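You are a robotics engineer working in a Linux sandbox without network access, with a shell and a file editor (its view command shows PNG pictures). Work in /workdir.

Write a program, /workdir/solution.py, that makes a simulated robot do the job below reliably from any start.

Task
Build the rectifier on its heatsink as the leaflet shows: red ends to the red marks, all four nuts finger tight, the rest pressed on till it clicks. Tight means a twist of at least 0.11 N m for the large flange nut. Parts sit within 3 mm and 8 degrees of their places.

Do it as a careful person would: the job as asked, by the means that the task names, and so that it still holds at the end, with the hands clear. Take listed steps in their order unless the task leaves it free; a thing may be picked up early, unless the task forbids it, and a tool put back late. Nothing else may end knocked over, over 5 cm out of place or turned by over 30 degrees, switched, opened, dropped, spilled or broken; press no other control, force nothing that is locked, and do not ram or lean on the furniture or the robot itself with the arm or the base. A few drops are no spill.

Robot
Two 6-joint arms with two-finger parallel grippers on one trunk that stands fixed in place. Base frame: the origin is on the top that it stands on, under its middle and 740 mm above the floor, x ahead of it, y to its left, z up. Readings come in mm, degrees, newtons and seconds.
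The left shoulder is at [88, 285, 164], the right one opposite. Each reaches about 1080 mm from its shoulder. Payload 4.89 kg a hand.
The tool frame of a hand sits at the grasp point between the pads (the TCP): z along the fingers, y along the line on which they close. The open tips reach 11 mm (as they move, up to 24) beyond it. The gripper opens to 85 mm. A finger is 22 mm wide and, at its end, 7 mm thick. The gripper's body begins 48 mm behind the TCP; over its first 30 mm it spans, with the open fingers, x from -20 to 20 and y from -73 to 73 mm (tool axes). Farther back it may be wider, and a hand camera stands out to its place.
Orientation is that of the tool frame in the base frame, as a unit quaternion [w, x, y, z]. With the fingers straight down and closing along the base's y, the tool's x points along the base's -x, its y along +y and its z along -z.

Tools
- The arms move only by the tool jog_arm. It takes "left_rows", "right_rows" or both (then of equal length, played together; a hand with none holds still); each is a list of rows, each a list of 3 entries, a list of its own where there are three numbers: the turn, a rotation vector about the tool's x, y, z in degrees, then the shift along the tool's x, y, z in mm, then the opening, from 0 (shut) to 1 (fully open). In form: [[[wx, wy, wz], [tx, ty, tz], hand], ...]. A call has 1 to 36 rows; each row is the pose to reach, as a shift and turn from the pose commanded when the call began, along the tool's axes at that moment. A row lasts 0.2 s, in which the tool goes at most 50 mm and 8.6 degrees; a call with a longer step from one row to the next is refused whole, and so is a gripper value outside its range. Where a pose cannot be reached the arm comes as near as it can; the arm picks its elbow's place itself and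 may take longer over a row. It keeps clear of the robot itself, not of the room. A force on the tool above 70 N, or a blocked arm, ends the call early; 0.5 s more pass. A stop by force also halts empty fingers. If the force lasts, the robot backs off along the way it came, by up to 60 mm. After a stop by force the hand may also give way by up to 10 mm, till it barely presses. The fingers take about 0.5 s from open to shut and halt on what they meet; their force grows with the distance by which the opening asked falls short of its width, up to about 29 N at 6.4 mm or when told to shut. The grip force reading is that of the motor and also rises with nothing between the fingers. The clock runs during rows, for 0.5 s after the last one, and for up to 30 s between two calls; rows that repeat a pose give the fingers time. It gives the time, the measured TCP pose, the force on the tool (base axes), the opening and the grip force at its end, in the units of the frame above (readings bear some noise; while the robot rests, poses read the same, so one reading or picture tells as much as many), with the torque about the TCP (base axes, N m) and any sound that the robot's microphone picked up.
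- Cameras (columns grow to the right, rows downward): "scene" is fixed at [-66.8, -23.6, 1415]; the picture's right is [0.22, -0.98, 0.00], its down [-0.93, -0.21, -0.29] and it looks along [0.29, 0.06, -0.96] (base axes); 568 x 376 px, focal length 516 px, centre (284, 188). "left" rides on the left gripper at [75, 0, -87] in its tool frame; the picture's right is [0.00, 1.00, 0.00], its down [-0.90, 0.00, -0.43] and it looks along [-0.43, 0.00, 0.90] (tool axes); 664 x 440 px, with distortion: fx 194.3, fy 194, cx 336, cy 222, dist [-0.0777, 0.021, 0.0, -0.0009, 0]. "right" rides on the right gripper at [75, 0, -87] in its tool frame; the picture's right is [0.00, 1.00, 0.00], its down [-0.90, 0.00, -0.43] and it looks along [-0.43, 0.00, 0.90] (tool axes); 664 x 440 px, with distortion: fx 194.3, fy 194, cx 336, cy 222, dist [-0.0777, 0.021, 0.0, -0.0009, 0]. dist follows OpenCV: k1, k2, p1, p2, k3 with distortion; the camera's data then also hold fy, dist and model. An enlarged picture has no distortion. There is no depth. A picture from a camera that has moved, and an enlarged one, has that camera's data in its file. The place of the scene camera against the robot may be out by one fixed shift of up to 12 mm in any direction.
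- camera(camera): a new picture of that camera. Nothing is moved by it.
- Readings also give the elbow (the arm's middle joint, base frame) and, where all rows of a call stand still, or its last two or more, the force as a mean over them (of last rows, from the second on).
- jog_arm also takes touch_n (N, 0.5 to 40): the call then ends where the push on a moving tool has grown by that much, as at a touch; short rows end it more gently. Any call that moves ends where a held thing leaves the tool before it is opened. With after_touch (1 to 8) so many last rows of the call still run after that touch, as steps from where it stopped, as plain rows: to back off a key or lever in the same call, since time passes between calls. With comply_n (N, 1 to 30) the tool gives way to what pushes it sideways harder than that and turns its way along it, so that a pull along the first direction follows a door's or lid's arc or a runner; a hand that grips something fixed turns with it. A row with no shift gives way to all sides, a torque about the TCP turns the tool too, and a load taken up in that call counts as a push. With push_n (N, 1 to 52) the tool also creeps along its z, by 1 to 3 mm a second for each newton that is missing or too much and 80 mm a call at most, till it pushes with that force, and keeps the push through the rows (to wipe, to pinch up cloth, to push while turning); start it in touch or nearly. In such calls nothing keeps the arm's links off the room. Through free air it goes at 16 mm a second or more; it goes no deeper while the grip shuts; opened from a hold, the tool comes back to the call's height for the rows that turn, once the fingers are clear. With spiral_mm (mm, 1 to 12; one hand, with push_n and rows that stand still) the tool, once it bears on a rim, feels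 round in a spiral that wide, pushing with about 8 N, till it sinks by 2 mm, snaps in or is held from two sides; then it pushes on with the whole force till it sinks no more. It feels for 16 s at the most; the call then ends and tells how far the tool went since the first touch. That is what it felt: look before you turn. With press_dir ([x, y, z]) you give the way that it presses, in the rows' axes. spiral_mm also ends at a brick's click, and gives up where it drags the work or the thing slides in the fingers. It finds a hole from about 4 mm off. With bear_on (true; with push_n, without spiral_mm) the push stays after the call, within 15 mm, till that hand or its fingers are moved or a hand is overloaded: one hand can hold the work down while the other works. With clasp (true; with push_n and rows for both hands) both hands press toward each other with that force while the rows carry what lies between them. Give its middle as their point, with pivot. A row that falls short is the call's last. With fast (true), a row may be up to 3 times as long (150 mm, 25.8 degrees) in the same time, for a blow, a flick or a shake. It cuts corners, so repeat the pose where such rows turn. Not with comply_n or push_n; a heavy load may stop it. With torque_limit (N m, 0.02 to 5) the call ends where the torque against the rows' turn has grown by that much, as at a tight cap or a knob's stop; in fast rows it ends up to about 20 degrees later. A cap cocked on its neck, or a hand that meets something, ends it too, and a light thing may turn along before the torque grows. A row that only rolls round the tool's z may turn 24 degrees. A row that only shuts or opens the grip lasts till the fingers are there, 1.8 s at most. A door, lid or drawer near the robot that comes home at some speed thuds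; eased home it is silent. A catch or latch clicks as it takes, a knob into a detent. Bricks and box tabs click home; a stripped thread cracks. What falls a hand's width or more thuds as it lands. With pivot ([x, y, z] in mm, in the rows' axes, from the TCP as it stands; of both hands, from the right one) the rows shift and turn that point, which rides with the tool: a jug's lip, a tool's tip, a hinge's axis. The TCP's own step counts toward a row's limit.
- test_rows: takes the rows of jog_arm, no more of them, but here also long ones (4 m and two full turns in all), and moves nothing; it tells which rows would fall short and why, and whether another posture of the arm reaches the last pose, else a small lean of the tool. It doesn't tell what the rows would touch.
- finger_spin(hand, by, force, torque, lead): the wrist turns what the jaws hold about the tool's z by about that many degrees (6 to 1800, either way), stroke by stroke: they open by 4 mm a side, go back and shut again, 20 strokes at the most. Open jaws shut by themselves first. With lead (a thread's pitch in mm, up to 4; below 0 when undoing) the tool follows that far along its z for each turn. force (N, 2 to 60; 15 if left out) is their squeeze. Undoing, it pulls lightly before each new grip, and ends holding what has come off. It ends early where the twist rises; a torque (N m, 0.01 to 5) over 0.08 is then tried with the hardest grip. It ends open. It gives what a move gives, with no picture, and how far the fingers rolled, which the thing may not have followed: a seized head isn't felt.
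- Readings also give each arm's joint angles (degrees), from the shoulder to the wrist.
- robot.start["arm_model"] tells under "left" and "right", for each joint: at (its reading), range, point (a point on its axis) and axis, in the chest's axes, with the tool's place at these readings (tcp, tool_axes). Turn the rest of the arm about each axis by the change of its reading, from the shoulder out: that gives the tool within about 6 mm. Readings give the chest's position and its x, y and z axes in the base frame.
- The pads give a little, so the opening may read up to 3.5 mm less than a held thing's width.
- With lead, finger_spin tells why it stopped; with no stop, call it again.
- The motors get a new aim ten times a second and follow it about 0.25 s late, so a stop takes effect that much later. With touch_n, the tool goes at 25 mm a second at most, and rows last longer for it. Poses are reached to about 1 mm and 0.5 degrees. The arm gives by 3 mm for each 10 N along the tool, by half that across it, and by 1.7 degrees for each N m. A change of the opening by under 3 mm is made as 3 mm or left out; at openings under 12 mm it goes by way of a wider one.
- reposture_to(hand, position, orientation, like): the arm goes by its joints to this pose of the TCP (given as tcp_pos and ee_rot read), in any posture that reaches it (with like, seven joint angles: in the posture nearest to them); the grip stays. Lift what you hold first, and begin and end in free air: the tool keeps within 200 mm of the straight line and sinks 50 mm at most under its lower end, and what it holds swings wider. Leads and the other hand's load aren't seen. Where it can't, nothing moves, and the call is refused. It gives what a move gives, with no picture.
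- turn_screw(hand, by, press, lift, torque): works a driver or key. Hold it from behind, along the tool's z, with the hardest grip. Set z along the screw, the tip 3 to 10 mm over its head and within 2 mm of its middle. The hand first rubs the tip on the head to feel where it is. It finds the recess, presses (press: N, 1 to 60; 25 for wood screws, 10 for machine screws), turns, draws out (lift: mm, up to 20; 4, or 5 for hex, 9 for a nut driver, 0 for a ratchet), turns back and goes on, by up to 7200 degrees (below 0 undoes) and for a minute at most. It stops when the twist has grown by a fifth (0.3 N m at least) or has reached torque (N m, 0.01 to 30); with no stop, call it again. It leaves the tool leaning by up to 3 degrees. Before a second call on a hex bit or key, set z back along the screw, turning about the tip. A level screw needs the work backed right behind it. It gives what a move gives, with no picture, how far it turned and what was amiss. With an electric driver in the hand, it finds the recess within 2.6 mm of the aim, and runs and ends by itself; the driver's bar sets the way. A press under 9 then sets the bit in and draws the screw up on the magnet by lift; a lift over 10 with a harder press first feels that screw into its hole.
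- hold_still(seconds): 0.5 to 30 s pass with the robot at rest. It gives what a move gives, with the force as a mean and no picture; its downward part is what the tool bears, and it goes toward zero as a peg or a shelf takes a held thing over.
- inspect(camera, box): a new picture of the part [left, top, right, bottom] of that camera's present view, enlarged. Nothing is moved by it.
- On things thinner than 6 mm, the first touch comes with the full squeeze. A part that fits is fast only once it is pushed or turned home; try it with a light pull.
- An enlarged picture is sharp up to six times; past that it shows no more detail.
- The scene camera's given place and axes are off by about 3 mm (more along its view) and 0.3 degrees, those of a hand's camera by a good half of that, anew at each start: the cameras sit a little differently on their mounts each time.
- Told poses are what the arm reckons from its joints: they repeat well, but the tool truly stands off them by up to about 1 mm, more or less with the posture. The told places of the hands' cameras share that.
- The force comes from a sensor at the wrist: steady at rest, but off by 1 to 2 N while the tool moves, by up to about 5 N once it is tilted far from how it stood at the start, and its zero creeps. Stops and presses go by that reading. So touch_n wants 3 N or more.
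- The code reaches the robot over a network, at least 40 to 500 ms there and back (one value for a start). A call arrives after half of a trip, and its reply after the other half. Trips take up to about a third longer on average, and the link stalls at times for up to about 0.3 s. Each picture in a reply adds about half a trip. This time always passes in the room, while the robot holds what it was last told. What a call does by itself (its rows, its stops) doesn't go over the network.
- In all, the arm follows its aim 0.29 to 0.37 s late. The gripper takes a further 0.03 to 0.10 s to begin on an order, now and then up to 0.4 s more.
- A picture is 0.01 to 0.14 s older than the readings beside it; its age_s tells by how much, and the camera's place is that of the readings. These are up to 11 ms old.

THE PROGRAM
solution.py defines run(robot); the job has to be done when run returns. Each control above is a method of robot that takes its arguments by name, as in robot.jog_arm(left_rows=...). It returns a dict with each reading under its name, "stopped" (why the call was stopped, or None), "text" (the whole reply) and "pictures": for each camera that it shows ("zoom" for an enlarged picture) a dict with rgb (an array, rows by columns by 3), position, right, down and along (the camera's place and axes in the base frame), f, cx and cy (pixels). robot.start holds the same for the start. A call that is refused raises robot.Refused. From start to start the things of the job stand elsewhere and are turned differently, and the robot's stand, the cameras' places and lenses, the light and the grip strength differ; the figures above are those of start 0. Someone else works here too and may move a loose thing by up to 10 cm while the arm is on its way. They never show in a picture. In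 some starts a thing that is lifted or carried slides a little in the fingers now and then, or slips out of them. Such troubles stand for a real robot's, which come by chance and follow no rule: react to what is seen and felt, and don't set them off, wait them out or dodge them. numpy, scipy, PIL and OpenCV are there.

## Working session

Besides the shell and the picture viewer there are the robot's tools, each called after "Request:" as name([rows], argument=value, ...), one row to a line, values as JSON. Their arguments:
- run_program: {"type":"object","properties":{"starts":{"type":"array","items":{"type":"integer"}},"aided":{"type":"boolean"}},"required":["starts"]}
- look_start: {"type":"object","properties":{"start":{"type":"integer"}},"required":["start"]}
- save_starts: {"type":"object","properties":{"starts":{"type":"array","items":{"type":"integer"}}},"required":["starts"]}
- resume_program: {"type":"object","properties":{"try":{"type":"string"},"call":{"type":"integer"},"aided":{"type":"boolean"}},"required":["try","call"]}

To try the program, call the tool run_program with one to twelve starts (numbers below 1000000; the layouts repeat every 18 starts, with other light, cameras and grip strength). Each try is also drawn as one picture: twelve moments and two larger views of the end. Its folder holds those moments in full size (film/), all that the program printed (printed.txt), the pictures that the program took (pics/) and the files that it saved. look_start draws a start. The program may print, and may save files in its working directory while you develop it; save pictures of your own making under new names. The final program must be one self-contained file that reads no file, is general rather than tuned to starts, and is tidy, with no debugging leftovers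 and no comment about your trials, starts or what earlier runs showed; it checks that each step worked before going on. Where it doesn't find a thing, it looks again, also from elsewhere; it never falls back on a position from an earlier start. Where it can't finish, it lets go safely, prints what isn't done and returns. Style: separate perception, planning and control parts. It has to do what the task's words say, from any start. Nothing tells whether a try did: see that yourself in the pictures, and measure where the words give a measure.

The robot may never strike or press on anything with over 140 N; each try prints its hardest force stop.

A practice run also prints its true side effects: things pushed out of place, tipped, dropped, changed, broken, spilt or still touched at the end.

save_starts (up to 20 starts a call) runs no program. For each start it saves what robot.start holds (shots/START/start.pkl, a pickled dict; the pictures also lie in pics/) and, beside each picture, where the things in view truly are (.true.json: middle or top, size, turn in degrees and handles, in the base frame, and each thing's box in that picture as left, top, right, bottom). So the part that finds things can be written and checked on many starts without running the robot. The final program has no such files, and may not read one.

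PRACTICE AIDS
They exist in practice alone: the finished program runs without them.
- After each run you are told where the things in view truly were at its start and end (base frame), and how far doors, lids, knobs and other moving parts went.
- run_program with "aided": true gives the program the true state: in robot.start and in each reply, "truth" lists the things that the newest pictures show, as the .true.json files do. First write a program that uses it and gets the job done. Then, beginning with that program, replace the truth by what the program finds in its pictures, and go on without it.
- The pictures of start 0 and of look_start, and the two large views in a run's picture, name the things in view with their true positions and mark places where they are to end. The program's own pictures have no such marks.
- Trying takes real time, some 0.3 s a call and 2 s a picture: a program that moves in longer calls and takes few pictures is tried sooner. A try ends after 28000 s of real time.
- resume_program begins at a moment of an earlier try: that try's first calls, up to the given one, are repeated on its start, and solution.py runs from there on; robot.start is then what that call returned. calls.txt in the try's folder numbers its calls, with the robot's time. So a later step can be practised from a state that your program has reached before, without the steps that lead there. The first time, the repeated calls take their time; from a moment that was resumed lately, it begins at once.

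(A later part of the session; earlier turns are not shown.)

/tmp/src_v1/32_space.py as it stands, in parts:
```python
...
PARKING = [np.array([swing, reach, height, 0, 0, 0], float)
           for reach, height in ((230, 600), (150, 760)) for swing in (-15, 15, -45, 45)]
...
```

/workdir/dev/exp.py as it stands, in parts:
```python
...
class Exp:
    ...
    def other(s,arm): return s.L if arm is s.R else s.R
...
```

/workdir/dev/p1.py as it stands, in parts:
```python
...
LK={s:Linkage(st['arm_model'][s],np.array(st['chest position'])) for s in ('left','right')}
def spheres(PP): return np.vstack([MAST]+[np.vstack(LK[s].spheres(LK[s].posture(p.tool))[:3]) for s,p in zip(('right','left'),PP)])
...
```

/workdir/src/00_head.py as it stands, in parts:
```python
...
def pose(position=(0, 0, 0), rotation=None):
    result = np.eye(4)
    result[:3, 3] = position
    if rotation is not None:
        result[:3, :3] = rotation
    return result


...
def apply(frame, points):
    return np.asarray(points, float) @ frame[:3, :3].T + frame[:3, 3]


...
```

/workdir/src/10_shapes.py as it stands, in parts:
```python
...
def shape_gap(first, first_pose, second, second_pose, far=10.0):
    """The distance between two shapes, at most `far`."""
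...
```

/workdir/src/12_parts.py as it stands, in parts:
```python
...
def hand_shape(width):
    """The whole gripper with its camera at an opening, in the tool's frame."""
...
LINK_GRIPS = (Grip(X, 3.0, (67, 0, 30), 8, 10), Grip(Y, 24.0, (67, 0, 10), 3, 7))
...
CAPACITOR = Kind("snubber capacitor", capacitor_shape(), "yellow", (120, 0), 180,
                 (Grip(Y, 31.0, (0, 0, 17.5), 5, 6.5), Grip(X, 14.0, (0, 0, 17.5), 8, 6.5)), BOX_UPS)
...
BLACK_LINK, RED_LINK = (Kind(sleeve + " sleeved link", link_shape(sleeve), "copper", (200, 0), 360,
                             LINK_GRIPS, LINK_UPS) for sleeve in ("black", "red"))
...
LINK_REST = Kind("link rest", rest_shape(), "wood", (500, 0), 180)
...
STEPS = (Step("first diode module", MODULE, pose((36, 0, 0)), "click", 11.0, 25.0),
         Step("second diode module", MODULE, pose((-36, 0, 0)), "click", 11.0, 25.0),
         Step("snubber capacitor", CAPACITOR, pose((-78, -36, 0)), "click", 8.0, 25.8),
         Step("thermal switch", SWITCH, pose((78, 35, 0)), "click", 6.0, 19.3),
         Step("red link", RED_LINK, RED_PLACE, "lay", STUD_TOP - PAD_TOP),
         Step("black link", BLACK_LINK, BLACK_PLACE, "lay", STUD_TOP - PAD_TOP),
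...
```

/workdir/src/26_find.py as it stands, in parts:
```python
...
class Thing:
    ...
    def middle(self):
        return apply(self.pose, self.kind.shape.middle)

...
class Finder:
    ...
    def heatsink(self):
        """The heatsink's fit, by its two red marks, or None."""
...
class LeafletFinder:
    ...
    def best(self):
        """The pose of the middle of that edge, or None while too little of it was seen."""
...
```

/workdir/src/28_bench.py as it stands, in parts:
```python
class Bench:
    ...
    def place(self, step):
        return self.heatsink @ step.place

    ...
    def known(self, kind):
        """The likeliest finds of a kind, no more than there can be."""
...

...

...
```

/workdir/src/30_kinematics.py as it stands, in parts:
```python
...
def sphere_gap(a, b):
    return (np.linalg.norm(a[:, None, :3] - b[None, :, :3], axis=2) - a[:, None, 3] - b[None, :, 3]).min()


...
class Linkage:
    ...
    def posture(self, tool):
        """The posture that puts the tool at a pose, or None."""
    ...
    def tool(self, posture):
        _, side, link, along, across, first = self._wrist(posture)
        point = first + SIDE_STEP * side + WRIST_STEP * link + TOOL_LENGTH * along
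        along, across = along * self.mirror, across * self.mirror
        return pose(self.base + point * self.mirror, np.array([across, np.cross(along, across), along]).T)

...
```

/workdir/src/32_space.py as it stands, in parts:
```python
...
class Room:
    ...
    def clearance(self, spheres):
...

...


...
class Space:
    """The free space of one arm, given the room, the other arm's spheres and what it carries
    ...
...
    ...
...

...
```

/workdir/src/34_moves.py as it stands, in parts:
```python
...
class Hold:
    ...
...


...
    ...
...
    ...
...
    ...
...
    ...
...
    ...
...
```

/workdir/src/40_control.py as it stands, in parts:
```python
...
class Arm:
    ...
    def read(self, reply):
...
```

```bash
        things = sorted((thing for thing in self.loose if thing.kind is kind), key=lambda t: -t.quality)
        return things[:self.left(kind)]

    def obstacles(self, but=None):
        return self.fixtures() + [(kind.shape, thing.pose) for kind in KINDS
                                  for thing in self.known(kind) if thing is not but]

    def add(self, thing):
        """Takes in a find, unless a better one stands in the same spot."""
        thing.quality -= 0.1 * sum(kind is thing.kind and np.linalg.norm(spot - thing.middle) < 15
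                                   for kind, spot in self.refuted)
        rivals = [other for other in self.loose if np.linalg.norm((other.middle - thing.middle)[:2])
                  < 0.5 * min(other.kind.shape.radius, thing.kind.shape.radius) + 6]
        if all(thing.quality > other.quality - 0.03 for other in rivals):
            self.loose = [other for other in self.loose if other not in rivals] + [thing]

    def remove(self, thing):
        """A thing has left its spot, so what it hid has not been seen."""
        self.loose.remove(thing)
        under = apply(inverse(thing.pose), self.cells) - thing.kind.shape.middle
        self.looks[(np.abs(under) < (thing.kind.shape.high - thing.kind.shape.low) / 2 + 12).all(1)] = 0

    def suspect(self, spot, radius):
        """Something may have turned up near a spot."""
        near = np.linalg.norm(self.cells[:, :2] - spot[:2], axis=1) < radius
        self.looks[near] = -1

    def wanted(self):
        """How much is to be gained from a look at each cell."""
        return self.odds * 0.12 ** self.looks


E
cat > src/32_space.py <<'E'
TRAVEL_MARGIN = 18.0
CLUTTER_TOP = 50.0
PARKING = [np.array([swing, 150, 760, 0, 0, 0], float) for swing in (75, 120, 20, -30)]


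class Room:
    """What the arms keep clear of: walls (outward normal, offset) and boxes (pose, low, high).
    The `work` is a box that the hands go near only when they have something to do there."""

    def __init__(self, walls, boxes, work):
        self.normals = np.array([normal for normal, _ in walls], float)
        self.offsets = np.array([offset for _, offset in walls], float)
        self.boxes, self.work = [self._box(*box) for box in boxes], self._box(*work)

    @staticmethod
    def _box(frame, low, high):
        return inverse(frame), np.add(low, high) / 2, np.subtract(high, low) / 2

    @staticmethod
    def _box_gap(box, spheres):
        back, middle, half = box
        beyond = np.abs(apply(back, spheres[:, :3]) - middle) - half
        return (np.linalg.norm(np.maximum(beyond, 0), axis=1) + np.minimum(beyond.max(1), 0)
                - spheres[:, 3]).min()

    def clearance(self, spheres):
        walls = (self.offsets - spheres[:, :3] @ self.normals.T - spheres[:, 3:]).min()
        return min(walls, *(self._box_gap(box, spheres) for box in self.boxes))

    def headroom(self, spheres):
        """The gap to the work and to whatever may lie on the bench."""
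        return min(self._box_gap(self.work, spheres), (spheres[:, 2] - spheres[:, 3]).min() - CLUTTER_TOP)


def unknown_room():
    """The space that is free wherever the heatsink may stand."""
    return Room([(X, 540), (Y, 650), (-Y, 650)], [(np.eye(4), (-600, 200, -700), (-185, 900, 310))],
                (np.eye(4), (380, -900, 0), (900, 900, 270)))


def known_room(bench):
    """The walls, the cabinet beside the bench and the leaflet, as they stand to the heatsink."""
    x, y = bench.heatsink[:2, 3]
    leaflet, half = bench.leaflet, LEAFLET_WIDTH / 2 + 6
    if leaflet is None:
        leaflet, half = bench.heatsink @ pose((0, 165, -HEATSINK_TOP)), half + 80
    top = max([HEATSINK.high[2]] + [step.place[2, 3] + step.kind.shape.high[2] for step in STEPS[:bench.done]])
    return Room([(X, x + 430), (Y, y + 760)],
                [(pose((x, y, 0)), (-900, 280, -700), (-505, 800, 230)),
                 (pose((x, y, 0)), (-370, -1200, 0), (430, -535, 120)),
                 (leaflet @ pose(rotation=turn(X * -30)), (-half, 0, 0), (half, 120, 310))],
                (bench.heatsink, (-106, -75, -HEATSINK_TOP), (106, 75, top)))


def load_spheres(shape, held):
    """Spheres that enclose a shape held at a pose in the tool's frame."""
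    size = shape.high - shape.low
    longest, count = size.argmax(), math.ceil(size.max() / 18)
    centres = np.tile(shape.middle, (count, 1))
    centres[:, longest] = shape.low[longest] + size[longest] * (np.arange(count) + 0.5) / count
    size[longest] /= count
    return np.c_[apply(held, centres), np.full(count, np.linalg.norm(size) / 2)]


class Space:
    """The free space of one arm, given the room, the other arm's spheres and what it carries
    (spheres in the tool's frame)."""

    def __init__(self, linkage, room, other, load=None):
        self.linkage, self.room = linkage, room
        self.robot = np.vstack([MAST, other])
        self.tips = FINGER_BEADS if load is None else np.vstack([FINGER_BEADS, load])

    def gaps(self, posture, travelling=True):
        """The gaps of a posture to the room, the rest of the robot, the arm itself and the things
        below. At work, the fingers and their load may come near the room and these things."""
        if not self.linkage.allows(posture):
            return np.full(5, -np.inf)
        upper, fore, wrist, body = self.linkage.spheres(posture)
        tips = np.c_[apply(self.linkage.tool(posture), self.tips[:, :3]), self.tips[:, 3]]
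        hand, outer = np.vstack([body, tips]), np.vstack([upper[5:], fore, wrist])
        whole = np.vstack([outer, hand])
        return np.array([self.room.clearance(whole if travelling else whole[:-len(tips)]),
                         sphere_gap(whole, self.robot), sphere_gap(np.vstack([wrist, hand]), upper),
                         sphere_gap(hand, fore) + 10, self.room.headroom(whole if travelling else outer)])

    def clearance(self, posture, travelling=True):
        return self.gaps(posture, travelling).min()

    def hover(self, tool, way, least):
        """The pose from which the tool goes in: back along a way till it is free to travel."""
        spheres = np.vstack([HAND_BEADS, self.tips])
        for distance in np.arange(least, 240, 6.0):
            raised = shifted(tool, way * distance)
            if self.room.headroom(np.c_[apply(raised, spheres[:, :3]), spheres[:, 3]]) > 4:
                break
        return raised

    def steps(self, start, goal, length=42.0, angle=7.5):
        """Postures from start to goal, close enough together to be rows."""
        shares = np.linspace(0, 1, 9)[:, None]
        tools = [self.linkage.tool(p) for p in start + shares * (goal - start)]
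        longest = np.max([gap(a, b) for a, b in zip(tools, tools[1:])], 0) * 8
        count = max(1, math.ceil(max(longest[0] / length, longest[1] / angle,
                                     abs(goal[0] - start[0]) / 9)))
        return start + np.arange(1, count + 1)[:, None] / count * (goal - start)

    def path(self, start, goal):
        """Postures that lead from start to goal with room to spare, or None."""
        needed = np.minimum(TRAVEL_MARGIN, np.minimum(self.gaps(start), self.gaps(goal)) - 2)
        if not np.isfinite(needed).all():
            return None
        for vias in self._detours(start, goal):
            if all((self.gaps(via) >= needed).all() for via in vias):
                corners = [start, *vias, goal]
                postures = np.vstack([self.steps(a, b) for a, b in zip(corners, corners[1:])])
                order = np.argsort(np.arange(len(postures)) % 4, kind="stable")
                if all((self.gaps(p) >= needed).all() for p in postures[order]):
                    return postures
        return None

    @staticmethod
    def _detours(start, goal):
        def raised(posture, height):
            return np.r_[posture[:2], max(posture[2], height), posture[3:]]

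        yield []
        top = max(start[2], goal[2])
        for rise in (0, 40, 90, 160):
            yield [raised(start, top + rise), raised(goal, top + rise)]
        chance = np.random.default_rng(0)
        for attempt in range(400):
            ends = [start, goal] if attempt % 2 else [start + chance.random() * (goal - start)]
            scatter = np.array([12, 90, 70, 10, 10, 0]) * (0.5 + attempt % 160 / 80)
            vias = [end + scatter * chance.normal(size=6) + [0, 0, 40, 0, 0, 0] for end in ends]
            if attempt % 4 == 1:
                vias[0][5], vias[1][5] = start[5], goal[5]
                vias.insert(1, np.r_[vias[0][:5], goal[5]] if attempt % 8 == 1
                            else np.r_[vias[1][:5], start[5]])
            yield vias


E
python3 - <<'E'
def sub(path,old,new):
    s=open(path).read(); assert s.count(old)==1,(path,old,s.count(old)); open(path,'w').write(s.replace(old,new))
sub('/workdir/src/30_kinematics.py','''                       (0, 45, -75, 28), (0, -45, -75, 28), (0, 38, -38, 25), (0, -38, -38, 25),
                       (0, 20, 0, 22), (0, -20, 0, 22)], float)
''','''                       (0, 45, -75, 28), (0, -45, -75, 28), (0, 38, -38, 25), (0, -38, -38, 25)], float)
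FINGER_BEADS = np.array([(0, 20, 3, 22), (0, -20, 3, 22)], float)
''')
E
cat > src/34_moves.py <<'E'
GREATEST_LEAN = 52.0
LEAST_ROOM, LEAST_GAP = 6.0, 2.0
SPIN_ROLLS = (0, 50, 100, 150)


class Hold:
    """A way to hold a part: the tool's pose in the part's frame."""

    def __init__(self, kind, grip, tool, cost=0.0):
        self.kind, self.grip, self.tool, self.cost = kind, grip, tool, cost
        self.load = load_spheres(kind.shape, inverse(tool))
        self.tips = apply(tool, [(x, y * (grip.width / 2 + 12), tip_reach(grip.width) - back)
                                 for x, back in PAD_CORNERS for y in (-1, 1)])

    def clears_level(self, where):
        """Whether the finger tips stay above the level that the part rests on."""
        return apply(where, self.tips)[:, 2].min() > apply(where, self.kind.shape.hull)[:, 2].min() + 1.8


PAD_CORNERS = ((-11, 3.4), (-8.4, 0), (8.4, 0), (11, 3.4))


def grip_rotation(grip, sign, slant):
    """The tool's orientation in a part's frame, slanted about the closing line from -z."""
    closing = sign * grip.axis
    return np.array([np.cross(closing, -Z), closing, -Z]).T @ turn(Y * slant)


@functools.lru_cache(maxsize=None)
def holds(kind, grip, sign, slant):
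    """The holds of one orientation in which the pads cover enough and nothing else touches."""
    rotation, found = grip_rotation(grip, sign, slant), []
    across, _, along = ((grip.patch - grip.middle) @ rotation).T
    hand = hand_shape(math.ceil(grip.width + 1))
    for shift in (0, -4, 4, -8, 8):
        for depth in along.max() + 0.05 - np.arange(0, 16, 1.5):
            cover = np.mean((np.abs(across - shift) < 10.5) & (along < depth))
            tool = pose(grip.middle + rotation @ (shift, 0, depth - tip_reach(grip.width)), rotation)
            if cover > 0.28 and shape_gap(hand, tool, kind.shape, np.eye(4), 1.0) > 0:
                found.append(Hold(kind, grip, tool, 3 * (1 - cover) + abs(shift) / 8))
    return sorted(found, key=lambda hold: hold.cost)


class Move:
    """One arm takes a thing in a hold and brings it to a goal, while the other is parked."""

    def __init__(self, side, parking, hold, opening, goal, cost, final):
        self.side, self.parking, self.hold, self.opening = side, parking, hold, opening
        self.goal, self.cost, self.final = goal, cost, final


class Planner:
    """Chooses arms, holds and spots. `active` is the side that is out, `posture` its posture."""

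    def __init__(self, bench, linkages, active, posture):
        self.bench, self.linkages, self.active, self.posture = bench, linkages, active, posture
        self.room = known_room(bench)
        self.parked = {(side, k): np.vstack(linkages[other_side(side)].spheres(parking))
                       for side in linkages for k, parking in enumerate(PARKING)}

    def plan(self, thing, step):
        """The move that fits a thing; else one that sets it down where it is easier to take."""
        move = self._best_move(thing, self._places(step), step)
        lie = angle_between(thing.pose[2, :3], Z)
        for up in sorted(thing.kind.ups, key=lambda up: -up[2]):
            if move is None and angle_between(up, Z) < lie + 30:
                move = self._best_move(thing, self._spots(thing, up), None, step if up is Z else None)
        return move

    def clear_away(self, thing):
        """A neighbour of a thing that can't be taken, and a move that takes it out of the way."""
        neighbours = [(shape_gap(thing.kind.shape, thing.pose, kind.shape, other.pose, 60), other)
                      for kind in KINDS if kind.grips for other in self.bench.known(kind) if other is not thing]
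        for distance, other in sorted(neighbours, key=lambda pair: pair[0]):
            move = distance < 60 and self._best_move(other, self._spots(other, Z), None)
            if move:
                return other, move
        return None, None

    def unload(self, side, parking, hold, where):
        """A pose on the bench at which a part that is held at a pose can be let go, or None."""
        ups = sorted(hold.kind.ups, key=lambda up: -up @ where[2, :3])
        goals = self._spots(Thing(hold.kind, where), ups[0], 0)
        obstacles = self.bench.obstacles()
        goals.sort(key=lambda goal: goal[0] + gap(goal[1], where)[1] / 40)
        return next((goal for _, goal in goals
                     if self._station(side, parking, hold, goal, obstacles)[0] < math.inf), None)

    def press_pose(self, side, parking, step, opening):
        """The best pose in which the finger tips bear on a fitted part, or None."""
        grip = Grip(X, opening, (0, 0, 0), 0, 0)
        options = []
        for yaw in range(0, 360, 180 if step.kind is SENSOR else 90):
            tool = pose((0, 0, step.press + tip_reach(opening)), pointing_down(yaw + 90))
            cost, _ = self._station(side, parking, Hold(step.kind, grip, tool), self.bench.place(step),
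                                    self.bench.obstacles(), (0,))
            options.append((cost, yaw, self.bench.place(step) @ tool))
        cost, _, tool = min(options)
        return tool if cost < math.inf else None

    def _places(self, step):
        """The poses that the part may have in its place."""
        period = 30 if step.kind.round else step.kind.period
        return [(0.0, self.bench.place(step) @ pose(rotation=turn(Z * yaw))) for yaw in range(0, 360, period)]

    def _spots(self, thing, up, least_way=60):
        """Free poses on the bench, each with a cost: best in the middle and not far away."""
        bench, shape, spots = self.bench, thing.kind.shape, []
        cells = bench.cells[(bench.looks > 0) & (bench.odds == 1)]
        way = np.linalg.norm(cells[:, :2] - thing.middle[:2], axis=1)
        costs = np.linalg.norm((cells[:, :2] - (350, 0)) / (60, 150), axis=1) + way / 200
        taken = np.vstack([apply(where, other.points)[::5, :2] for other, where in bench.obstacles(thing)])
        for k in np.argsort(costs):
            if (way[k] >= least_way and all(np.linalg.norm(cells[k] - spot) > 60 for _, spot in spots)
                    and np.linalg.norm(taken - cells[k, :2], axis=1).min() > shape.radius * 0.8 + 30
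                    and not self._under_leaflet(cells[k])):
                spots.append((costs[k], cells[k]))
            if len(spots) == 6:
                break
        return [(cost, resting(thing.kind, up, yaw, spot)) for cost, spot in spots for yaw in range(0, 360, 45)]

    def _under_leaflet(self, point):
        return self.room.clearance(np.r_[point + 30 * Z, 0][None]) < 30

    def _best_move(self, thing, goals, step, next_step=None):
        """The cheapest move of a thing to one of the goals (cost, pose). With a step, the goals
        are its places; with a next step, that has to be possible from the goal."""
        obstacles, best = self.bench.obstacles(thing), None
        take = functools.lru_cache(maxsize=None)(
            lambda side, parking, hold: self._station(side, parking, hold, thing.pose, obstacles))
        follows = functools.lru_cache(maxsize=None)(
            lambda number: self._follows(thing, goals[number][1], next_step))
        options = self._options(thing, goals, step)
        for parking in range(len(PARKING)):
            for least, side, orientation, number in options:
                if best and least > best.cost - 0.2:
                    break
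                goal = goals[number][1]
                for hold in self._usable(holds(*orientation), thing.pose, goal, step):
                    cost, opening = take(side, parking, hold)
                    cost += least + hold.cost
                    if cost < (best.cost if best else math.inf):
                        cost += self._station(side, parking, hold, goal, obstacles, (10, 6), step)[0]
                    if cost < (best.cost if best else math.inf) and (not next_step or follows(number)):
                        best = Move(side, parking, hold, opening, goal, cost, step is not None)
            if best:
                break
        return best

    def _follows(self, thing, where, step):
        there, thing.pose = thing.pose, where
        move = self._best_move(thing, self._places(step), step)
        thing.pose = there
        return move is not None

    @staticmethod
    def _usable(candidates, start, goal, step):
        """The best hold of each sideways shift that keeps the tips off what the part rests on."""
        best = {}
        for hold in candidates:
            shift = round((hold.tool[:3, 3] - hold.grip.middle) @ hold.tool[:3, 0])
            if shift not in best and hold.clears_level(start) and hold.clears_level(goal):
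                best[shift] = hold
        return [hold for shift, hold in best.items() if not (shift and step and step.kind.round)]

    def _options(self, thing, goals, step):
        """(least cost, side, orientation of the hold, number of the goal), cheapest first."""
        kind, options = thing.kind, []
        for (rank, grip), sign in itertools.product(enumerate(kind.grips), (1, -1)):
            for slant in (0,) if step else range(-180, 180, 15):
                rotation = grip_rotation(grip, sign, slant)
                orientation = (kind, grip, sign, slant)
                starts = self._rough_costs(thing.pose, grip, rotation, True)
                for number, (cost, goal) in enumerate(goals if starts else ()):
                    ends = self._rough_costs(goal, grip, rotation, False)
                    options += [(cost + starts[side] + ends[side] + (0 if kind.round else rank),
                                 side, orientation, number) for side in starts if side in ends]
        return sorted(options, key=lambda option: option[0])

    def _rough_costs(self, where, grip, rotation, first):
        """For the arms that can reach a grip: the cost of leaning, of rolling and of getting there."""
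        rotation = where[:3, :3] @ rotation
        lean = math.degrees(math.acos(min(1.0, -rotation[2, 2])))
        if lean > GREATEST_LEAN or abs(rotation[2, 1]) > 0.55:
            return {}
        tool = pose(apply(where, grip.middle) - 18 * rotation[:, 2], rotation)
        costs = {}
        for side, linkage in self.linkages.items():
            posture = linkage.posture(tool)
            if linkage.allows(posture):
                costs[side] = lean / 8 + (posture[5] / 130) ** 2
                if first:
                    costs[side] += abs(posture[5] - self.posture[5]) / 150 if side == self.active else 2.0
        return costs

    def _station(self, side, parking, hold, where, obstacles, plays=(16, 11, 7), step=None):
        """The cost of taking or leaving a part at a pose (inf where that can't be done), and the
        opening to do it with: the part's width and the greatest play that there is room for."""
        tool, linkage = where @ hold.tool, self.linkages[side]
        empty = Space(linkage, self.room, self.parked[side, parking])
        loaded = Space(linkage, self.room, self.parked[side, parking], hold.load)
        posture = linkage.posture(tool)
        room = empty.clearance(posture, False)
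        if room > LEAST_ROOM:
            room = min(room, empty.clearance(linkage.posture(empty.hover(tool, -tool[:3, 2], 60)), False),
                       loaded.clearance(linkage.posture(loaded.hover(tool, Z, 40)), False))
        if room <= LEAST_ROOM:
            return math.inf, None
        cost = 6 * ramp(room, 30, LEAST_ROOM) ** 2
        if step and step.fastening == "screw":
            sweep = min(empty.clearance(np.r_[posture[:5], roll * linkage.mirror[1]], False) for roll in SPIN_ROLLS)
            cost += 12 * ramp(sweep, 20, -10)
        options = [(math.inf, None)]
        for rank, play in enumerate(plays):
            opening = min(FULL_OPENING, round(hold.grip.width + play))
            hand = hand_shape(opening)
            nearest = min(apply(tool, hand.hull)[:, 2].min() + 6,
                          *(shape_gap(hand, tool, shape, there, 7.0) for shape, there in obstacles))
            if nearest > LEAST_GAP:
                options.append((cost + 0.7 * rank + 4 * ramp(nearest, 6, LEAST_GAP) * (not step), opening))
            if nearest > (LEAST_GAP if step else 6):
                break
        return min(options)


def other_side(side):
    return "left" if side == "right" else "right"


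E
sed -i 's/^FULL_OPENING = 85.0\n//' src/40_control.py
python3 - <<'E'
def sub(path,old,new):
    s=open(path).read(); assert s.count(old)==1,(path,old,s.count(old)); open(path,'w').write(s.replace(old,new))
sub('/workdir/src/40_control.py','FULL_OPENING = 85.0\n','')
sub('/workdir/src/12_parts.py','def tip_reach(width):','FULL_OPENING = 85.0\n\n\ndef tip_reach(width):')
E
cat > dev/p1.py <<'E'
"""offline planning over the layouts with true poses"""
exec(open('/workdir/dev/lib.py').read())
st=pickle.load(open('/workdir/shots/0/start.pkl','rb'))
LK={s:Linkage(st['arm_model'][s],np.array(st['chest position'])) for s in ('left','right')}
def spheres(PP): return np.vstack([MAST]+[np.vstack(LK[s].spheres(LK[s].posture(p.tool))[:3]) for s,p in zip(('right','left'),PP)])
import os
def layout(n):
    f=f'/workdir/dev/cache_{n}.pkl'
    if not os.path.exists(f):
        PP=plans(36+n); F=[Finder(p,spheres(PP)) for p in PP]; H=max([x for x in [f.heatsink() for f in F] if x],key=lambda x:x.count*x.share).pose
        b=Bench(H)
        for x in F: b.leaflet_finder.add(x)
        b.leaflet=b.leaflet_finder.best()
        for p in PP:
            x=Finder(p,spheres(PP),b.fixtures()); x.keep_to(b.outline)
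            for t in x.parts(): b.add(t)
        for k in KINDS:
            for t in truth(n):
                if t['name']==k.name and len(b.known(k))<k.count and all(np.linalg.norm(o.middle[:2]-t['centre'][:2])>25 for o in b.known(k)):
                    print('   from truth',k.name,t['centre']); b.loose.append(Thing(k,true_pose(t,k),0.7))
        pickle.dump((H,b.leaflet,[(t.kind.name,t.pose,t.quality) for t in b.loose]),open(f,'wb'))
    H,L,things=pickle.load(open(f,'rb')); b=Bench(H); b.leaflet=L; b.looks[:]=1
    b.loose=[Thing(kind_of(k),p,q) for k,p,q in things]
    return b
def simulate(b,verbose=True):
    active,posture='right',LK['right'].posture(pose((275,-60,390),pointing_down(0))); out=[]; ok=True
    for step in STEPS:
        for attempt in range(5):
            t0=time.time(); P=Planner(b,LK,active,posture); known=b.known(step.kind)
            if not known: out.append(step.name+' UNKNOWN'); break
            thing=known[0]; m=P.plan(thing,step); tag=''
            if m is None: thing,m=P.clear_away(thing); tag='CLEAR '
            if m is None: out.append(f'{step.name} NO PLAN {known[0].middle.round()} {time.time()-t0:.0f}s'); b.loose.remove(known[0]); ok=False; break
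            lk=LK[m.side]; e=Space(lk,P.room,P.parked[m.side,m.parking]); l=Space(lk,P.room,P.parked[m.side,m.parking],m.hold.load)
            G=thing.pose@m.hold.tool; E=m.goal@m.hold.tool
            start=posture if m.side==active else PARKING[0]; flags=''
            if m.side!=active and Space(LK[active],P.room,P.parked[active,0]).path(posture,PARKING[m.parking]) is None: flags+=' NOPARK'
            if e.path(start,lk.posture(e.hover(G,-G[:3,2],60))) is None: flags+=' NOPATH1'
            if l.path(lk.posture(l.hover(G,Z,40)),lk.posture(l.hover(E,Z,40))) is None: flags+=' NOPATH2'
            ok&=not flags
            active,posture=m.side,lk.posture(e.hover(E,-E[:3,2],60))
            lean=angle_between(G[:3,2],-Z); dt=time.time()-t0; gi=step.kind.grips.index(m.hold.grip) if thing.kind is step.kind else 0
            out.append(f"{tag}{step.name.split()[-1][:3]}:{m.side[0]}{m.cost:.0f}"+(f'g{gi}' if gi and not step.kind.round else '')+(f'p{m.parking}' if m.parking else '')+(f'L{lean:.0f}' if lean>3 else '')+('' if m.final else f'>relay{thing.middle[:2].round()}{m.goal[:2,3].round()}')+(f'({dt:.0f}s)' if dt>2 else '')+flags)
            b.loose.remove(thing)
            if m.final: break
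            b.loose.append(Thing(thing.kind,m.goal,0.95))
        else: ok=False
        b.done+=1
    return ok,' '.join(out)
if __name__=='__main__':
    for n in [int(a) for a in sys.argv[1:]] or range(18):
        print(n,*simulate(layout(n)),flush=True)
E
(python3 dev/p1.py $(seq 0 8) > /tmp/a.txt 2>&1 & python3 dev/p1.py $(seq 9 17) > /tmp/b.txt 2>&1; wait); cat /tmp/a.txt /tmp/b.txt | cut -c1-420
```

```text
0 True mod:l16L30>relay[186. 390.][315. 305.](2s) mod:l0 mod:l6g2 cap:l2 swi:l0 lin:l2L5 lin:l1 1:l0 2:l0 3:l0 4:l0 boo:l1g1 sen:l1g1
1 True mod:r3 mod:r1 cap:l3 swi:l0 lin:l1 lin:l2 1:l1 2:l0 3:l1 4:l0 boo:l1 sen:l0
2 True mod:l6 mod:l0 cap:l1 swi:l0 lin:l1 lin:l2 1:l1 2:l0 3:l0 4:l3 boo:l0 sen:l1
3 True mod:r13g1L15>relay[112.  33.][274. 202.] mod:r0 mod:r2L4 cap:r1 swi:r0 lin:r0 lin:r1 1:r0 2:r0 3:r0 4:r0 boo:r0 sen:r2g1
4 True mod:l3 mod:l14L30>relay[189. 409.][338. -55.] mod:l0 cap:l1 swi:l0 lin:l0 lin:l0 1:l0 2:l0 3:l0 4:l0 boo:l0 sen:l1
5 False mod:l9L15>relay[178. 281.][276. 304.] mod:l1 mod:l12L30>relay[230. 416.][276. 304.] mod:l2 cap:l1 swi:l0 lin:l3g1 black link NO PLAN [439. 287.  11.] 1s 1:l0 2:l0 3:l7L15>relay[91. 67.][336. -96.] 3:l0 4:l0 boo:l1 sen:l1g1
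6 True mod:r2 mod:r1 cap:r0 swi:r0 lin:r2 lin:r2 1:r1 2:r1 3:r0 4:r0 boo:r2 sen:l3
7 True mod:r5g2 mod:r2 cap:r1 swi:r8L15>relay[103. -45.][337.  45.] swi:r0 lin:r2 lin:r1 1:r1 2:l2 3:l0 4:l0 boo:l0 sen:l1
8 True mod:l3 mod:l2 cap:l1 swi:l0 lin:l0 lin:l2g1 1:l0 2:l8L15>relay[273. 515.][358.  22.] 2:l0 3:l0 4:l0 boo:l1 sen:l15L45>relay[129. 300.][338.  22.] sen:l0
   from truth current sensor [98.0, 282.0, 9.0]
9 False mod:l16g2L30>relay[125. 532.][346.  14.] mod:l2 mod:l4 CLEAR cap:l1>relay[185. 111.][346.  14.](102s) snubber capacitor NO PLAN [253.  81.  13.] 92s swi:l0 lin:l2L6 lin:l16L30>relay[453. 601.][346.  14.] lin:l0 1:l6L15>relay[ 62. 220.][346.  14.] 1:l0 2:l0 3:l6 4:l0 boo:l1 sen:l11L30>relay[ 98. 282.][346.  14.] sen:l0
10 True mod:l2 mod:l0 cap:l1 swi:l0 lin:r2 lin:r1 1:r0 2:r0 3:r0 4:r0 boo:r1 sen:r1
11 True mod:r0 mod:r1 cap:r0 swi:r0 lin:r2 lin:r1 1:r0 2:r0 3:r0 4:l2 boo:l1 sen:l3g1
12 True mod:l3 mod:l2 cap:l1 swi:l0 lin:l2L5 lin:l2L5 1:l0 2:l0 3:l0 nut 4 UNKNOWN boo:l1g1 sen:l1
13 True mod:r0 mod:r0 cap:r0 swi:r0 lin:r0 lin:r1 1:l2 2:l0 3:l0 4:l0 boo:l1 sen:l0
   from truth large flange nut [524.0, -361.0, 6.0]
14 True mod:l2 mod:l2 cap:l1 swi:l0 lin:r3 lin:r1 1:r0 2:r0 3:r0 4:r1 boo:r1 sen:r0
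   from truth diode module [127.0, 274.0, 18.0]
15 True mod:l14L15>relay[209. 374.][ 268. -106.] mod:l0 mod:l13g3L15>relay[127. 274.][248. -66.] mod:l1 cap:l1 swi:l0 lin:l2 lin:l2g1 1:l5 2:l10L15>relay[111. -17.][348.  14.] 2:l0 3:l0 4:l0 boo:l0 sen:l6g1
   from truth red sleeved link [296.0, 297.0, 41.0]
16 True mod:l17L45>relay[187. 357.][395. -56.] mod:l0 mod:l3g3 cap:l1 swi:l0 lin:l7 lin:l2 1:l1 2:l0 3:l0 4:l0 boo:l9g1 sen:l1g1
   from truth red sleeved link [332.0, 278.0, 35.0]
17 True mod:r15g3 mod:l2 cap:l0 swi:l0 lin:l0 lin:l2 1:l1 2:l0 3:l0 4:l0 boo:l0 sen:l1
```

```bash
cd /workdir && python3 - <<'E'
exec(open('/workdir/dev/p1.py').read().split("if __name__")[0])
b=layout(9); b.done=2; P=Planner(b,LK,'left',PARKING[0]); step=STEPS[2]
print(b.place(step)[:3,3])
for gi,grip in enumerate(CAPACITOR.grips):
  for sign in (1,-1):
    h=holds(CAPACITOR,grip,sign,0)[0]; T=b.place(step)@h.tool
    for side in LK:
        for pk in range(4):
            sp=Space(LK[side],P.room,P.parked[side,pk]); q=LK[side].posture(T)
            if pk==0 or side=='right': print(gi,sign,side,pk,q.round() if q is not None else None,sp.gaps(q,False).round(),sp.gaps(LK[side].posture(sp.hover(T,-T[:3,2],60)),False).round())
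b=layout(5); t=b.known(BLACK_LINK)[0]; print(t.pose,[ (x.kind.name,x.middle.round()) for x in b.loose if np.linalg.norm(x.middle-t.middle)<150])
for sl in range(-90,91,15):
    print(sl,[(round(h.cost,1),h.tool[:3,3].round().tolist(),h.clears_level(t.pose)) for h in holds(BLACK_LINK,LINK_GRIPS[0],1,sl)[:3]])
E
```

```text
[229.79 351.63  44.17]
0 1 left 0 [ -25.   25.  157.    0.    0. -115.] [218. 104.  -5. 117.  43.] [248. 107.   5. 117.  43.]
0 1 right 0 [ 68. 678. 157.  -0.  -0. 158.] [-18.  53. 278. 117.  52.] [-18.  56. 278. 117.  52.]
0 1 right 1 [ 68. 678. 157.  -0.  -0. 158.] [-18.  53. 278. 117.  52.] [-18.  56. 278. 117.  52.]
0 1 right 2 [ 68. 678. 157.  -0.  -0. 158.] [-18.  52. 278. 117.  52.] [-18.  56. 278. 117.  52.]
0 1 right 3 [ 68. 678. 157.  -0.  -0. 158.] [-18. -15. 278. 117.  52.] [-18.  -6. 278. 117.  52.]
0 -1 left 0 [-25.  25. 157.   0.   0.  65.] [218. 104.  -5. 117.  43.] [248. 107.   5. 117.  43.]
0 -1 right 0 [ 68. 678. 157.  -0.  -0. -22.] [-18.  53. 278. 113.  52.] [-18.  56. 278. 113.  52.]
0 -1 right 1 [ 68. 678. 157.  -0.  -0. -22.] [-18.  53. 278. 113.  52.] [-18.  56. 278. 113.  52.]
0 -1 right 2 [ 68. 678. 157.  -0.  -0. -22.] [-18.  52. 278. 113.  52.] [-18.  56. 278. 113.  52.]
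0 -1 right 3 [ 68. 678. 157.  -0.  -0. -22.] [-18. -15. 278. 113.  52.] [-18.  -6. 278. 113.  52.]
1 1 left 0 [-25.  25. 158.   0.   0. 155.] [208. 104.  10. 117.  43.] [238. 107.  23. 117.  43.]
1 1 right 0 [  68.  678.  158.   -0.   -0. -112.] [-18.  61. 278. 117.  52.] [-18.  66. 278. 117.  52.]
1 1 right 1 [  68.  678.  158.   -0.   -0. -112.] [-18.  61. 278. 117.  52.] [-18.  66. 278. 117.  52.]
1 1 right 2 [  68.  678.  158.   -0.   -0. -112.] [-18.  61. 278. 117.  52.] [-18.  66. 278. 117.  52.]
1 1 right 3 [  68.  678.  158.   -0.   -0. -112.] [-18.  -8. 278. 117.  52.] [-18.  -5. 278. 117.  52.]
1 -1 left 0 [-25.  25. 158.   0.   0. -25.] [245. 104. -34. 111.  43.] [255. 107.   2. 111.  43.]
1 -1 right 0 [ 68. 678. 158.  -0.  -0.  68.] [-18.  21. 278. 117.  52.] [-18.  34. 278. 117.  52.]
1 -1 right 1 [ 68. 678. 158.  -0.  -0.  68.] [-18.  21. 278. 117.  52.] [-18.  34. 278. 117.  52.]
1 -1 right 2 [ 68. 678. 158.  -0.  -0.  68.] [-18.  17. 278. 117.  52.] [-18.  34. 278. 117.  52.]
1 -1 right 3 [ 68. 678. 158.  -0.  -0.  68.] [-18. -43. 278. 117.  52.] [-18. -19. 278. 117.  52.]
[[  0.99  -0.02   0.13 436.45]
 [  0.13  -0.    -0.99 308.01]
 [  0.02   1.     0.    11.24]
 [  0.     0.     0.     1.  ]] [('black sleeved link', array([439., 287.,  11.])), ('link rest', array([418., 380.,   7.]))]
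-90 [(np.float64(0.0), [67.0, 17.0, 30.0], np.True_), (np.float64(0.4), [67.0, 18.0, 30.0], np.True_), (np.float64(0.9), [67.0, 20.0, 30.0], np.True_)]
-75 [(np.float64(0.8), [67.0, 18.0, 35.0], np.True_), (np.float64(0.9), [67.0, 20.0, 35.0], np.True_), (np.float64(1.1), [67.0, 13.0, 38.0], np.False_)]
-60 [(np.float64(1.0), [67.0, 18.0, 40.0], np.True_), (np.float64(1.1), [67.0, 9.0, 40.0], np.False_), (np.float64(1.1), [67.0, 10.0, 41.0], np.False_)]
-45 [(np.float64(0.7), [67.0, 13.0, 43.0], np.False_), (np.float64(0.9), [67.0, 14.0, 44.0], np.True_), (np.float64(1.0), [67.0, 15.0, 45.0], np.True_)]
-30 [(np.float64(0.5), [67.0, 8.0, 44.0], np.False_), (np.float64(0.7), [67.0, 9.0, 46.0], np.False_), (np.float64(0.9), [67.0, 10.0, 47.0], np.True_)]
-15 [(np.float64(0.3), [67.0, 4.0, 46.0], np.False_), (np.float64(0.6), [67.0, 5.0, 47.0], np.False_), (np.float64(0.7), [67.0, 5.0, 48.0], np.False_)]
0 [(np.float64(0.0), [67.0, 0.0, 45.0], np.False_), (np.float64(0.4), [67.0, 0.0, 46.0], np.False_), (np.float64(0.4), [67.0, 0.0, 48.0], np.False_)]
15 [(np.float64(0.3), [67.0, -4.0, 46.0], np.True_), (np.float64(0.6), [67.0, -5.0, 47.0], np.True_), (np.float64(0.7), [67.0, -5.0, 48.0], np.True_)]
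30 [(np.float64(0.5), [67.0, -8.0, 44.0], np.True_), (np.float64(0.7), [67.0, -9.0, 46.0], np.True_), (np.float64(0.9), [67.0, -10.0, 47.0], np.True_)]
45 [(np.float64(0.7), [67.0, -13.0, 43.0], np.True_), (np.float64(0.9), [67.0, -14.0, 44.0], np.True_), (np.float64(1.0), [67.0, -15.0, 45.0], np.True_)]
60 [(np.float64(1.0), [67.0, -18.0, 40.0], np.True_), (np.float64(1.1), [67.0, -9.0, 40.0], np.True_), (np.float64(1.1), [67.0, -10.0, 41.0], np.True_)]
75 [(np.float64(0.8), [67.0, -18.0, 35.0], np.True_), (np.float64(0.9), [67.0, -20.0, 35.0], np.True_), (np.float64(1.1), [67.0, -13.0, 38.0], np.True_)]
90 [(np.float64(0.0), [67.0, -17.0, 30.0], np.True_), (np.float64(0.4), [67.0, -18.0, 30.0], np.True_), (np.float64(0.9), [67.0, -20.0, 30.0], np.True_)]
```

```bash
cd /workdir && python3 - <<'E'
def sub(path,old,new):
    s=open(path).read(); assert s.count(old)==1,(path,old,s.count(old)); open(path,'w').write(s.replace(old,new))
sub('src/32_space.py','''                 (pose((x, y, 0)), (-370, -1200, 0), (430, -535, 120)),
''','''                 (pose((x, y, 0)), (100, -1200, 0), (430, -560, 270)),
''')
sub('src/32_space.py','"""The walls, the cabinet beside the bench and the leaflet, as they stand to the heatsink."""','"""The walls, a cabinet, the neighbour\'s things and the leaflet, as they stand to the heatsink."""')
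sub('src/28_bench.py','''        rivals = [other for other in self.loose if np.linalg.norm((other.middle - thing.middle)[:2])
                  < 0.5 * min(other.kind.shape.radius, thing.kind.shape.radius) + 6]
''','''        rivals = [other for other in self.loose if np.linalg.norm((other.middle - thing.middle)[:2])
                  < (0.4 * thing.kind.shape.radius + 8 if other.kind.colour == thing.kind.colour else 9)
                  and (other.kind is LINK_REST) == (thing.kind is LINK_REST)]
''')
E
rm dev/cache_16.pkl dev/cache_17.pkl dev/cache_12.pkl
python3 - <<'E'
exec(open('/workdir/dev/p1.py').read().split("if __name__")[0])
b=layout(5); t=b.known(BLACK_LINK)[0]; b.done=5; P=Planner(b,LK,'left',PARKING[0])
g=P._spots(t,Z); print(len(g),[(round(c,1),p[:3,3].round()) for c,p in g[::8]])
o=P._options(t,g,None); print(len(o),[(round(c,1),s,x[2:],n) for c,s,x,n in o[:10]])
for c,s,x,n in o[:6]:
    for h in P._usable(holds(*x),t.pose,g[n][1],None): print(s,x[2:],P._station(s,0,h,t.pose,b.obstacles(t)),P._station(s,0,h,g[n][1],b.obstacles(t)))
print(b.heatsink,b.leaflet)
E
```

```text
48 [(np.float64(3.5), array([ 356., -176.,    0.])), (np.float64(3.6), array([255., 324.,  -0.])), (np.float64(3.7), array([ 416., -156.,    0.])), (np.float64(3.8), array([275., 384.,  -0.])), (np.float64(4.2), array([ 356., -236.,    0.])), (np.float64(4.3), array([ 296., -216.,    0.]))]
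148 [(np.float64(15.3), 'left', (1, -45), 1), (np.float64(15.4), 'left', (1, -45), 0), (np.float64(15.5), 'left', (1, -45), 2), (np.float64(15.5), 'left', (1, -45), 17), (np.float64(15.6), 'left', (1, -45), 18), (np.float64(15.7), 'left', (1, -45), 16), (np.float64(15.9), 'left', (1, -45), 7), (np.float64(16.0), 'left', (1, -45), 33), (np.float64(16.1), 'left', (1, -45), 41), (np.float64(16.1), 'left', (1, -45), 32)]
left (1, -45) (inf, None) (inf, None)
left (1, -45) (inf, None) (inf, None)
left (1, -45) (inf, None) (inf, None)
left (1, -45) (inf, None) (inf, None)
left (1, -45) (inf, None) (inf, None)
left (1, -45) (inf, None) (inf, None)
left (1, -45) (inf, None) (inf, None)
left (1, -45) (inf, None) (np.float64(3.7596176904229477), 19)
left (1, -45) (inf, None) (np.float64(1.3557994877907742), 19)
left (1, -45) (inf, None) (np.float64(0.4457929021391267), 19)
left (1, -45) (inf, None) (np.float64(1.384445207789632), 19)
left (1, -45) (inf, None) (np.float64(0.002501037896714465), 19)
left (1, -45) (inf, None) (inf, None)
left (1, -45) (inf, None) (inf, None)
left (1, -45) (inf, None) (inf, None)
left (1, -45) (inf, None) (inf, None)
left (1, -45) (inf, None) (np.float64(4.885274412182614), 19)
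left (1, -45) (inf, None) (np.float64(2.036410985188987), 19)
left (1, -45) (inf, None) (np.float64(5.6183226443902825), 19)
left (1, -45) (inf, None) (np.float64(0.6565856776497487), 19)
left (1, -45) (inf, None) (np.float64(5.813706499217145), 19)
left (1, -45) (inf, None) (np.float64(3.6655333311957614), 19)
left (1, -45) (inf, None) (np.float64(5.868570998634105), 19)
left (1, -45) (inf, None) (np.float64(1.681791223068268), 19)
[[  0.     1.    -0.   315.99]
 [ -1.     0.     0.   124.23]
 [  0.     0.     1.    45.84]
 [  0.     0.     0.     1.  ]] [[  0.     1.    -0.   531.  ]
 [ -1.     0.     0.   124.53]
 [  0.     0.     1.    -0.12]
 [  0.     0.     0.     1.  ]]
```

```bash
cd /workdir && python3 - <<'E'
exec(open('/workdir/dev/p1.py').read().split("if __name__")[0])
b=layout(5); t=b.known(BLACK_LINK)[0]; b.done=5; P=Planner(b,LK,'left',PARKING[0])
print(P.plan(t,STEPS[5]))
for sl in (-90,-75,-60,-45):
  for sg in (1,-1):
    h=holds(BLACK_LINK,LINK_GRIPS[0],sg,sl*sg)[0]; T=t.pose@h.tool
    for side in ('left',):
        sp=Space(LK[side],P.room,P.parked[side,0]); q=LK[side].posture(T)
        print(sl,sg,T[:3,3].round(),q.round(),sp.gaps(q,False).round(),[round(shape_gap(hand_shape(14),T,s,w),1) for s,w in b.obstacles(t)])
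E
```

```text
None
-90 1 [507. 287.  29.] [ -0. 342. 105.  -1.   0. -83.] [ -2. 171. 194. 113.  52.] [10.0, 10.0, 10.0, 10.0, 10.0, 10.0, np.float64(8.0), 10.0, 10.0, 10.0, 10.0, 10.0, 10.0, 10.0]
-90 -1 [507. 287.  29.] [ -0. 342. 105.  -1.   0.  97.] [ -2. 171. 194. 117.  52.] [10.0, 10.0, 10.0, 10.0, 10.0, 10.0, np.float64(8.0), 10.0, 10.0, 10.0, 10.0, 10.0, 10.0, 10.0]
-75 1 [507. 282.  31.] [  8. 375. 106.   3.  15. -74.] [ -3. 168. 214.  81.  52.] [10.0, 10.0, 10.0, 10.0, 10.0, 10.0, np.float64(7.7), 10.0, 10.0, 10.0, 10.0, 10.0, 10.0, 10.0]
-75 -1 [507. 282.  31.] [  8. 375. 106.   3.  15. 106.] [ -3. 168. 214.  99.  52.] [10.0, 10.0, 10.0, 10.0, 10.0, 10.0, np.float64(7.7), 10.0, 10.0, 10.0, 10.0, 10.0, 10.0, 10.0]
-60 1 [508. 277.  30.] [ 15. 415.  96.  12.  28. -64.] [ -7. 170. 234.  52.  52.] [10.0, 10.0, 10.0, 10.0, 10.0, 10.0, np.float64(-0.5), 10.0, 10.0, 10.0, 10.0, 10.0, 10.0, 10.0]
-60 -1 [508. 277.  30.] [ 15. 415.  96.  12.  28. 116.] [ -7. 170. 234.  83.  52.] [10.0, 10.0, 10.0, 10.0, 10.0, 10.0, np.float64(-0.5), 10.0, 10.0, 10.0, 10.0, 10.0, 10.0, 10.0]
-45 1 [508. 274.  25.] [ 20. 457.  73.  24.  39. -53.] [-14. 174. 251.  27.  52.] [10.0, 10.0, 10.0, 10.0, 10.0, 10.0, np.float64(-11.9), 10.0, 10.0, 10.0, 10.0, 10.0, 10.0, 10.0]
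-45 -1 [508. 274.  25.] [ 20. 457.  73.  24.  39. 127.] [-14. 174. 251.  65.  52.] [10.0, 10.0, 10.0, 10.0, 10.0, 10.0, np.float64(-11.9), 10.0, 10.0, 10.0, 10.0, 10.0, 10.0, 10.0]
```

```bash
cd /workdir && python3 - <<'E'
def sub(path,old,new):
    s=open(path).read(); assert s.count(old)==1,(path,old,s.count(old)); open(path,'w').write(s.replace(old,new))
p='src/32_space.py'
sub(p,'''below. At work, the fingers and their load may come near the room and these things."""''','''below. At work, the hand and its load may come near the room and these things."""''')
sub(p,'''        return np.array([self.room.clearance(whole if travelling else whole[:-len(tips)]),
                         sphere_gap(whole, self.robot), sphere_gap(np.vstack([wrist, hand]), upper),
                         sphere_gap(hand, fore) + 10, self.room.headroom(whole if travelling else outer)])
''','''        shy = whole if travelling else outer
        return np.array([self.room.clearance(shy), sphere_gap(whole, self.robot),
                         sphere_gap(np.vstack([wrist, hand]), upper), sphere_gap(hand, fore) + 10,
                         self.room.headroom(shy)])
''')
sub(p,'''            if self.room.headroom(np.c_[apply(raised, spheres[:, :3]), spheres[:, 3]]) > 4:
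''','''            there = np.c_[apply(raised, spheres[:, :3]), spheres[:, 3]]
            if min(self.room.headroom(there), self.room.clearance(there)) > 4:
''')
p='src/34_moves.py'
sub(p,'''                if best and least > best.cost - 0.2:
''','''                if best and least > best.cost - 0.2 or not best and follows.cache_info().misses > 5:
''')
E
(python3 dev/p1.py 5 9 12 > /tmp/a.txt 2>&1 & python3 dev/p1.py 16 17 0 > /tmp/b.txt 2>&1; wait); cat /tmp/a.txt /tmp/b.txt | cut -c1-420
```

```text
5 True mod:r1 mod:r1 cap:r2 swi:r0 lin:r3g1 lin:r4>relay[439. 287.][ 378. -176.] lin:l16L45>relay[ 356. -176.][ 417. -156.] lin:l2 1:l1 2:l0 3:l7L15>relay[91. 67.][336. -96.] 3:l0 4:l0 boo:l1 sen:l1g1
9 True mod:l16g2L30>relay[125. 532.][346.  14.] mod:l2 mod:l4 cap:r2 swi:r0 lin:l4L6 lin:l16L30>relay[453. 601.][346.  14.] lin:l0 1:r2 2:r0 3:l8 4:l0 boo:l1 sen:r2
12 True mod:r1 mod:l2 cap:l1 swi:l0 lin:l2L5 lin:l2L5 1:l0 2:l0 3:l0 nut 4 UNKNOWN boo:l1g1 sen:l1
16 True mod:r4g1 mod:r4 cap:r1 swi:r0 lin:r22g1L35>relay[297. 298.][416. -76.](5s) lin:r1 lin:l4 1:l1 2:l0 3:l0 4:l0 boo:l9g1 sen:l1g1
17 True mod:r1 mod:r0 cap:r0 swi:r0 lin:r1 lin:l3 1:l0 2:l0 3:l0 4:l0 boo:l0 sen:l1
0 True mod:r5 mod:r1 cap:l2 swi:l0 lin:l2L5 lin:l1 1:l0 2:l0 3:l0 4:l0 boo:l1g1 sen:l1g1
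```

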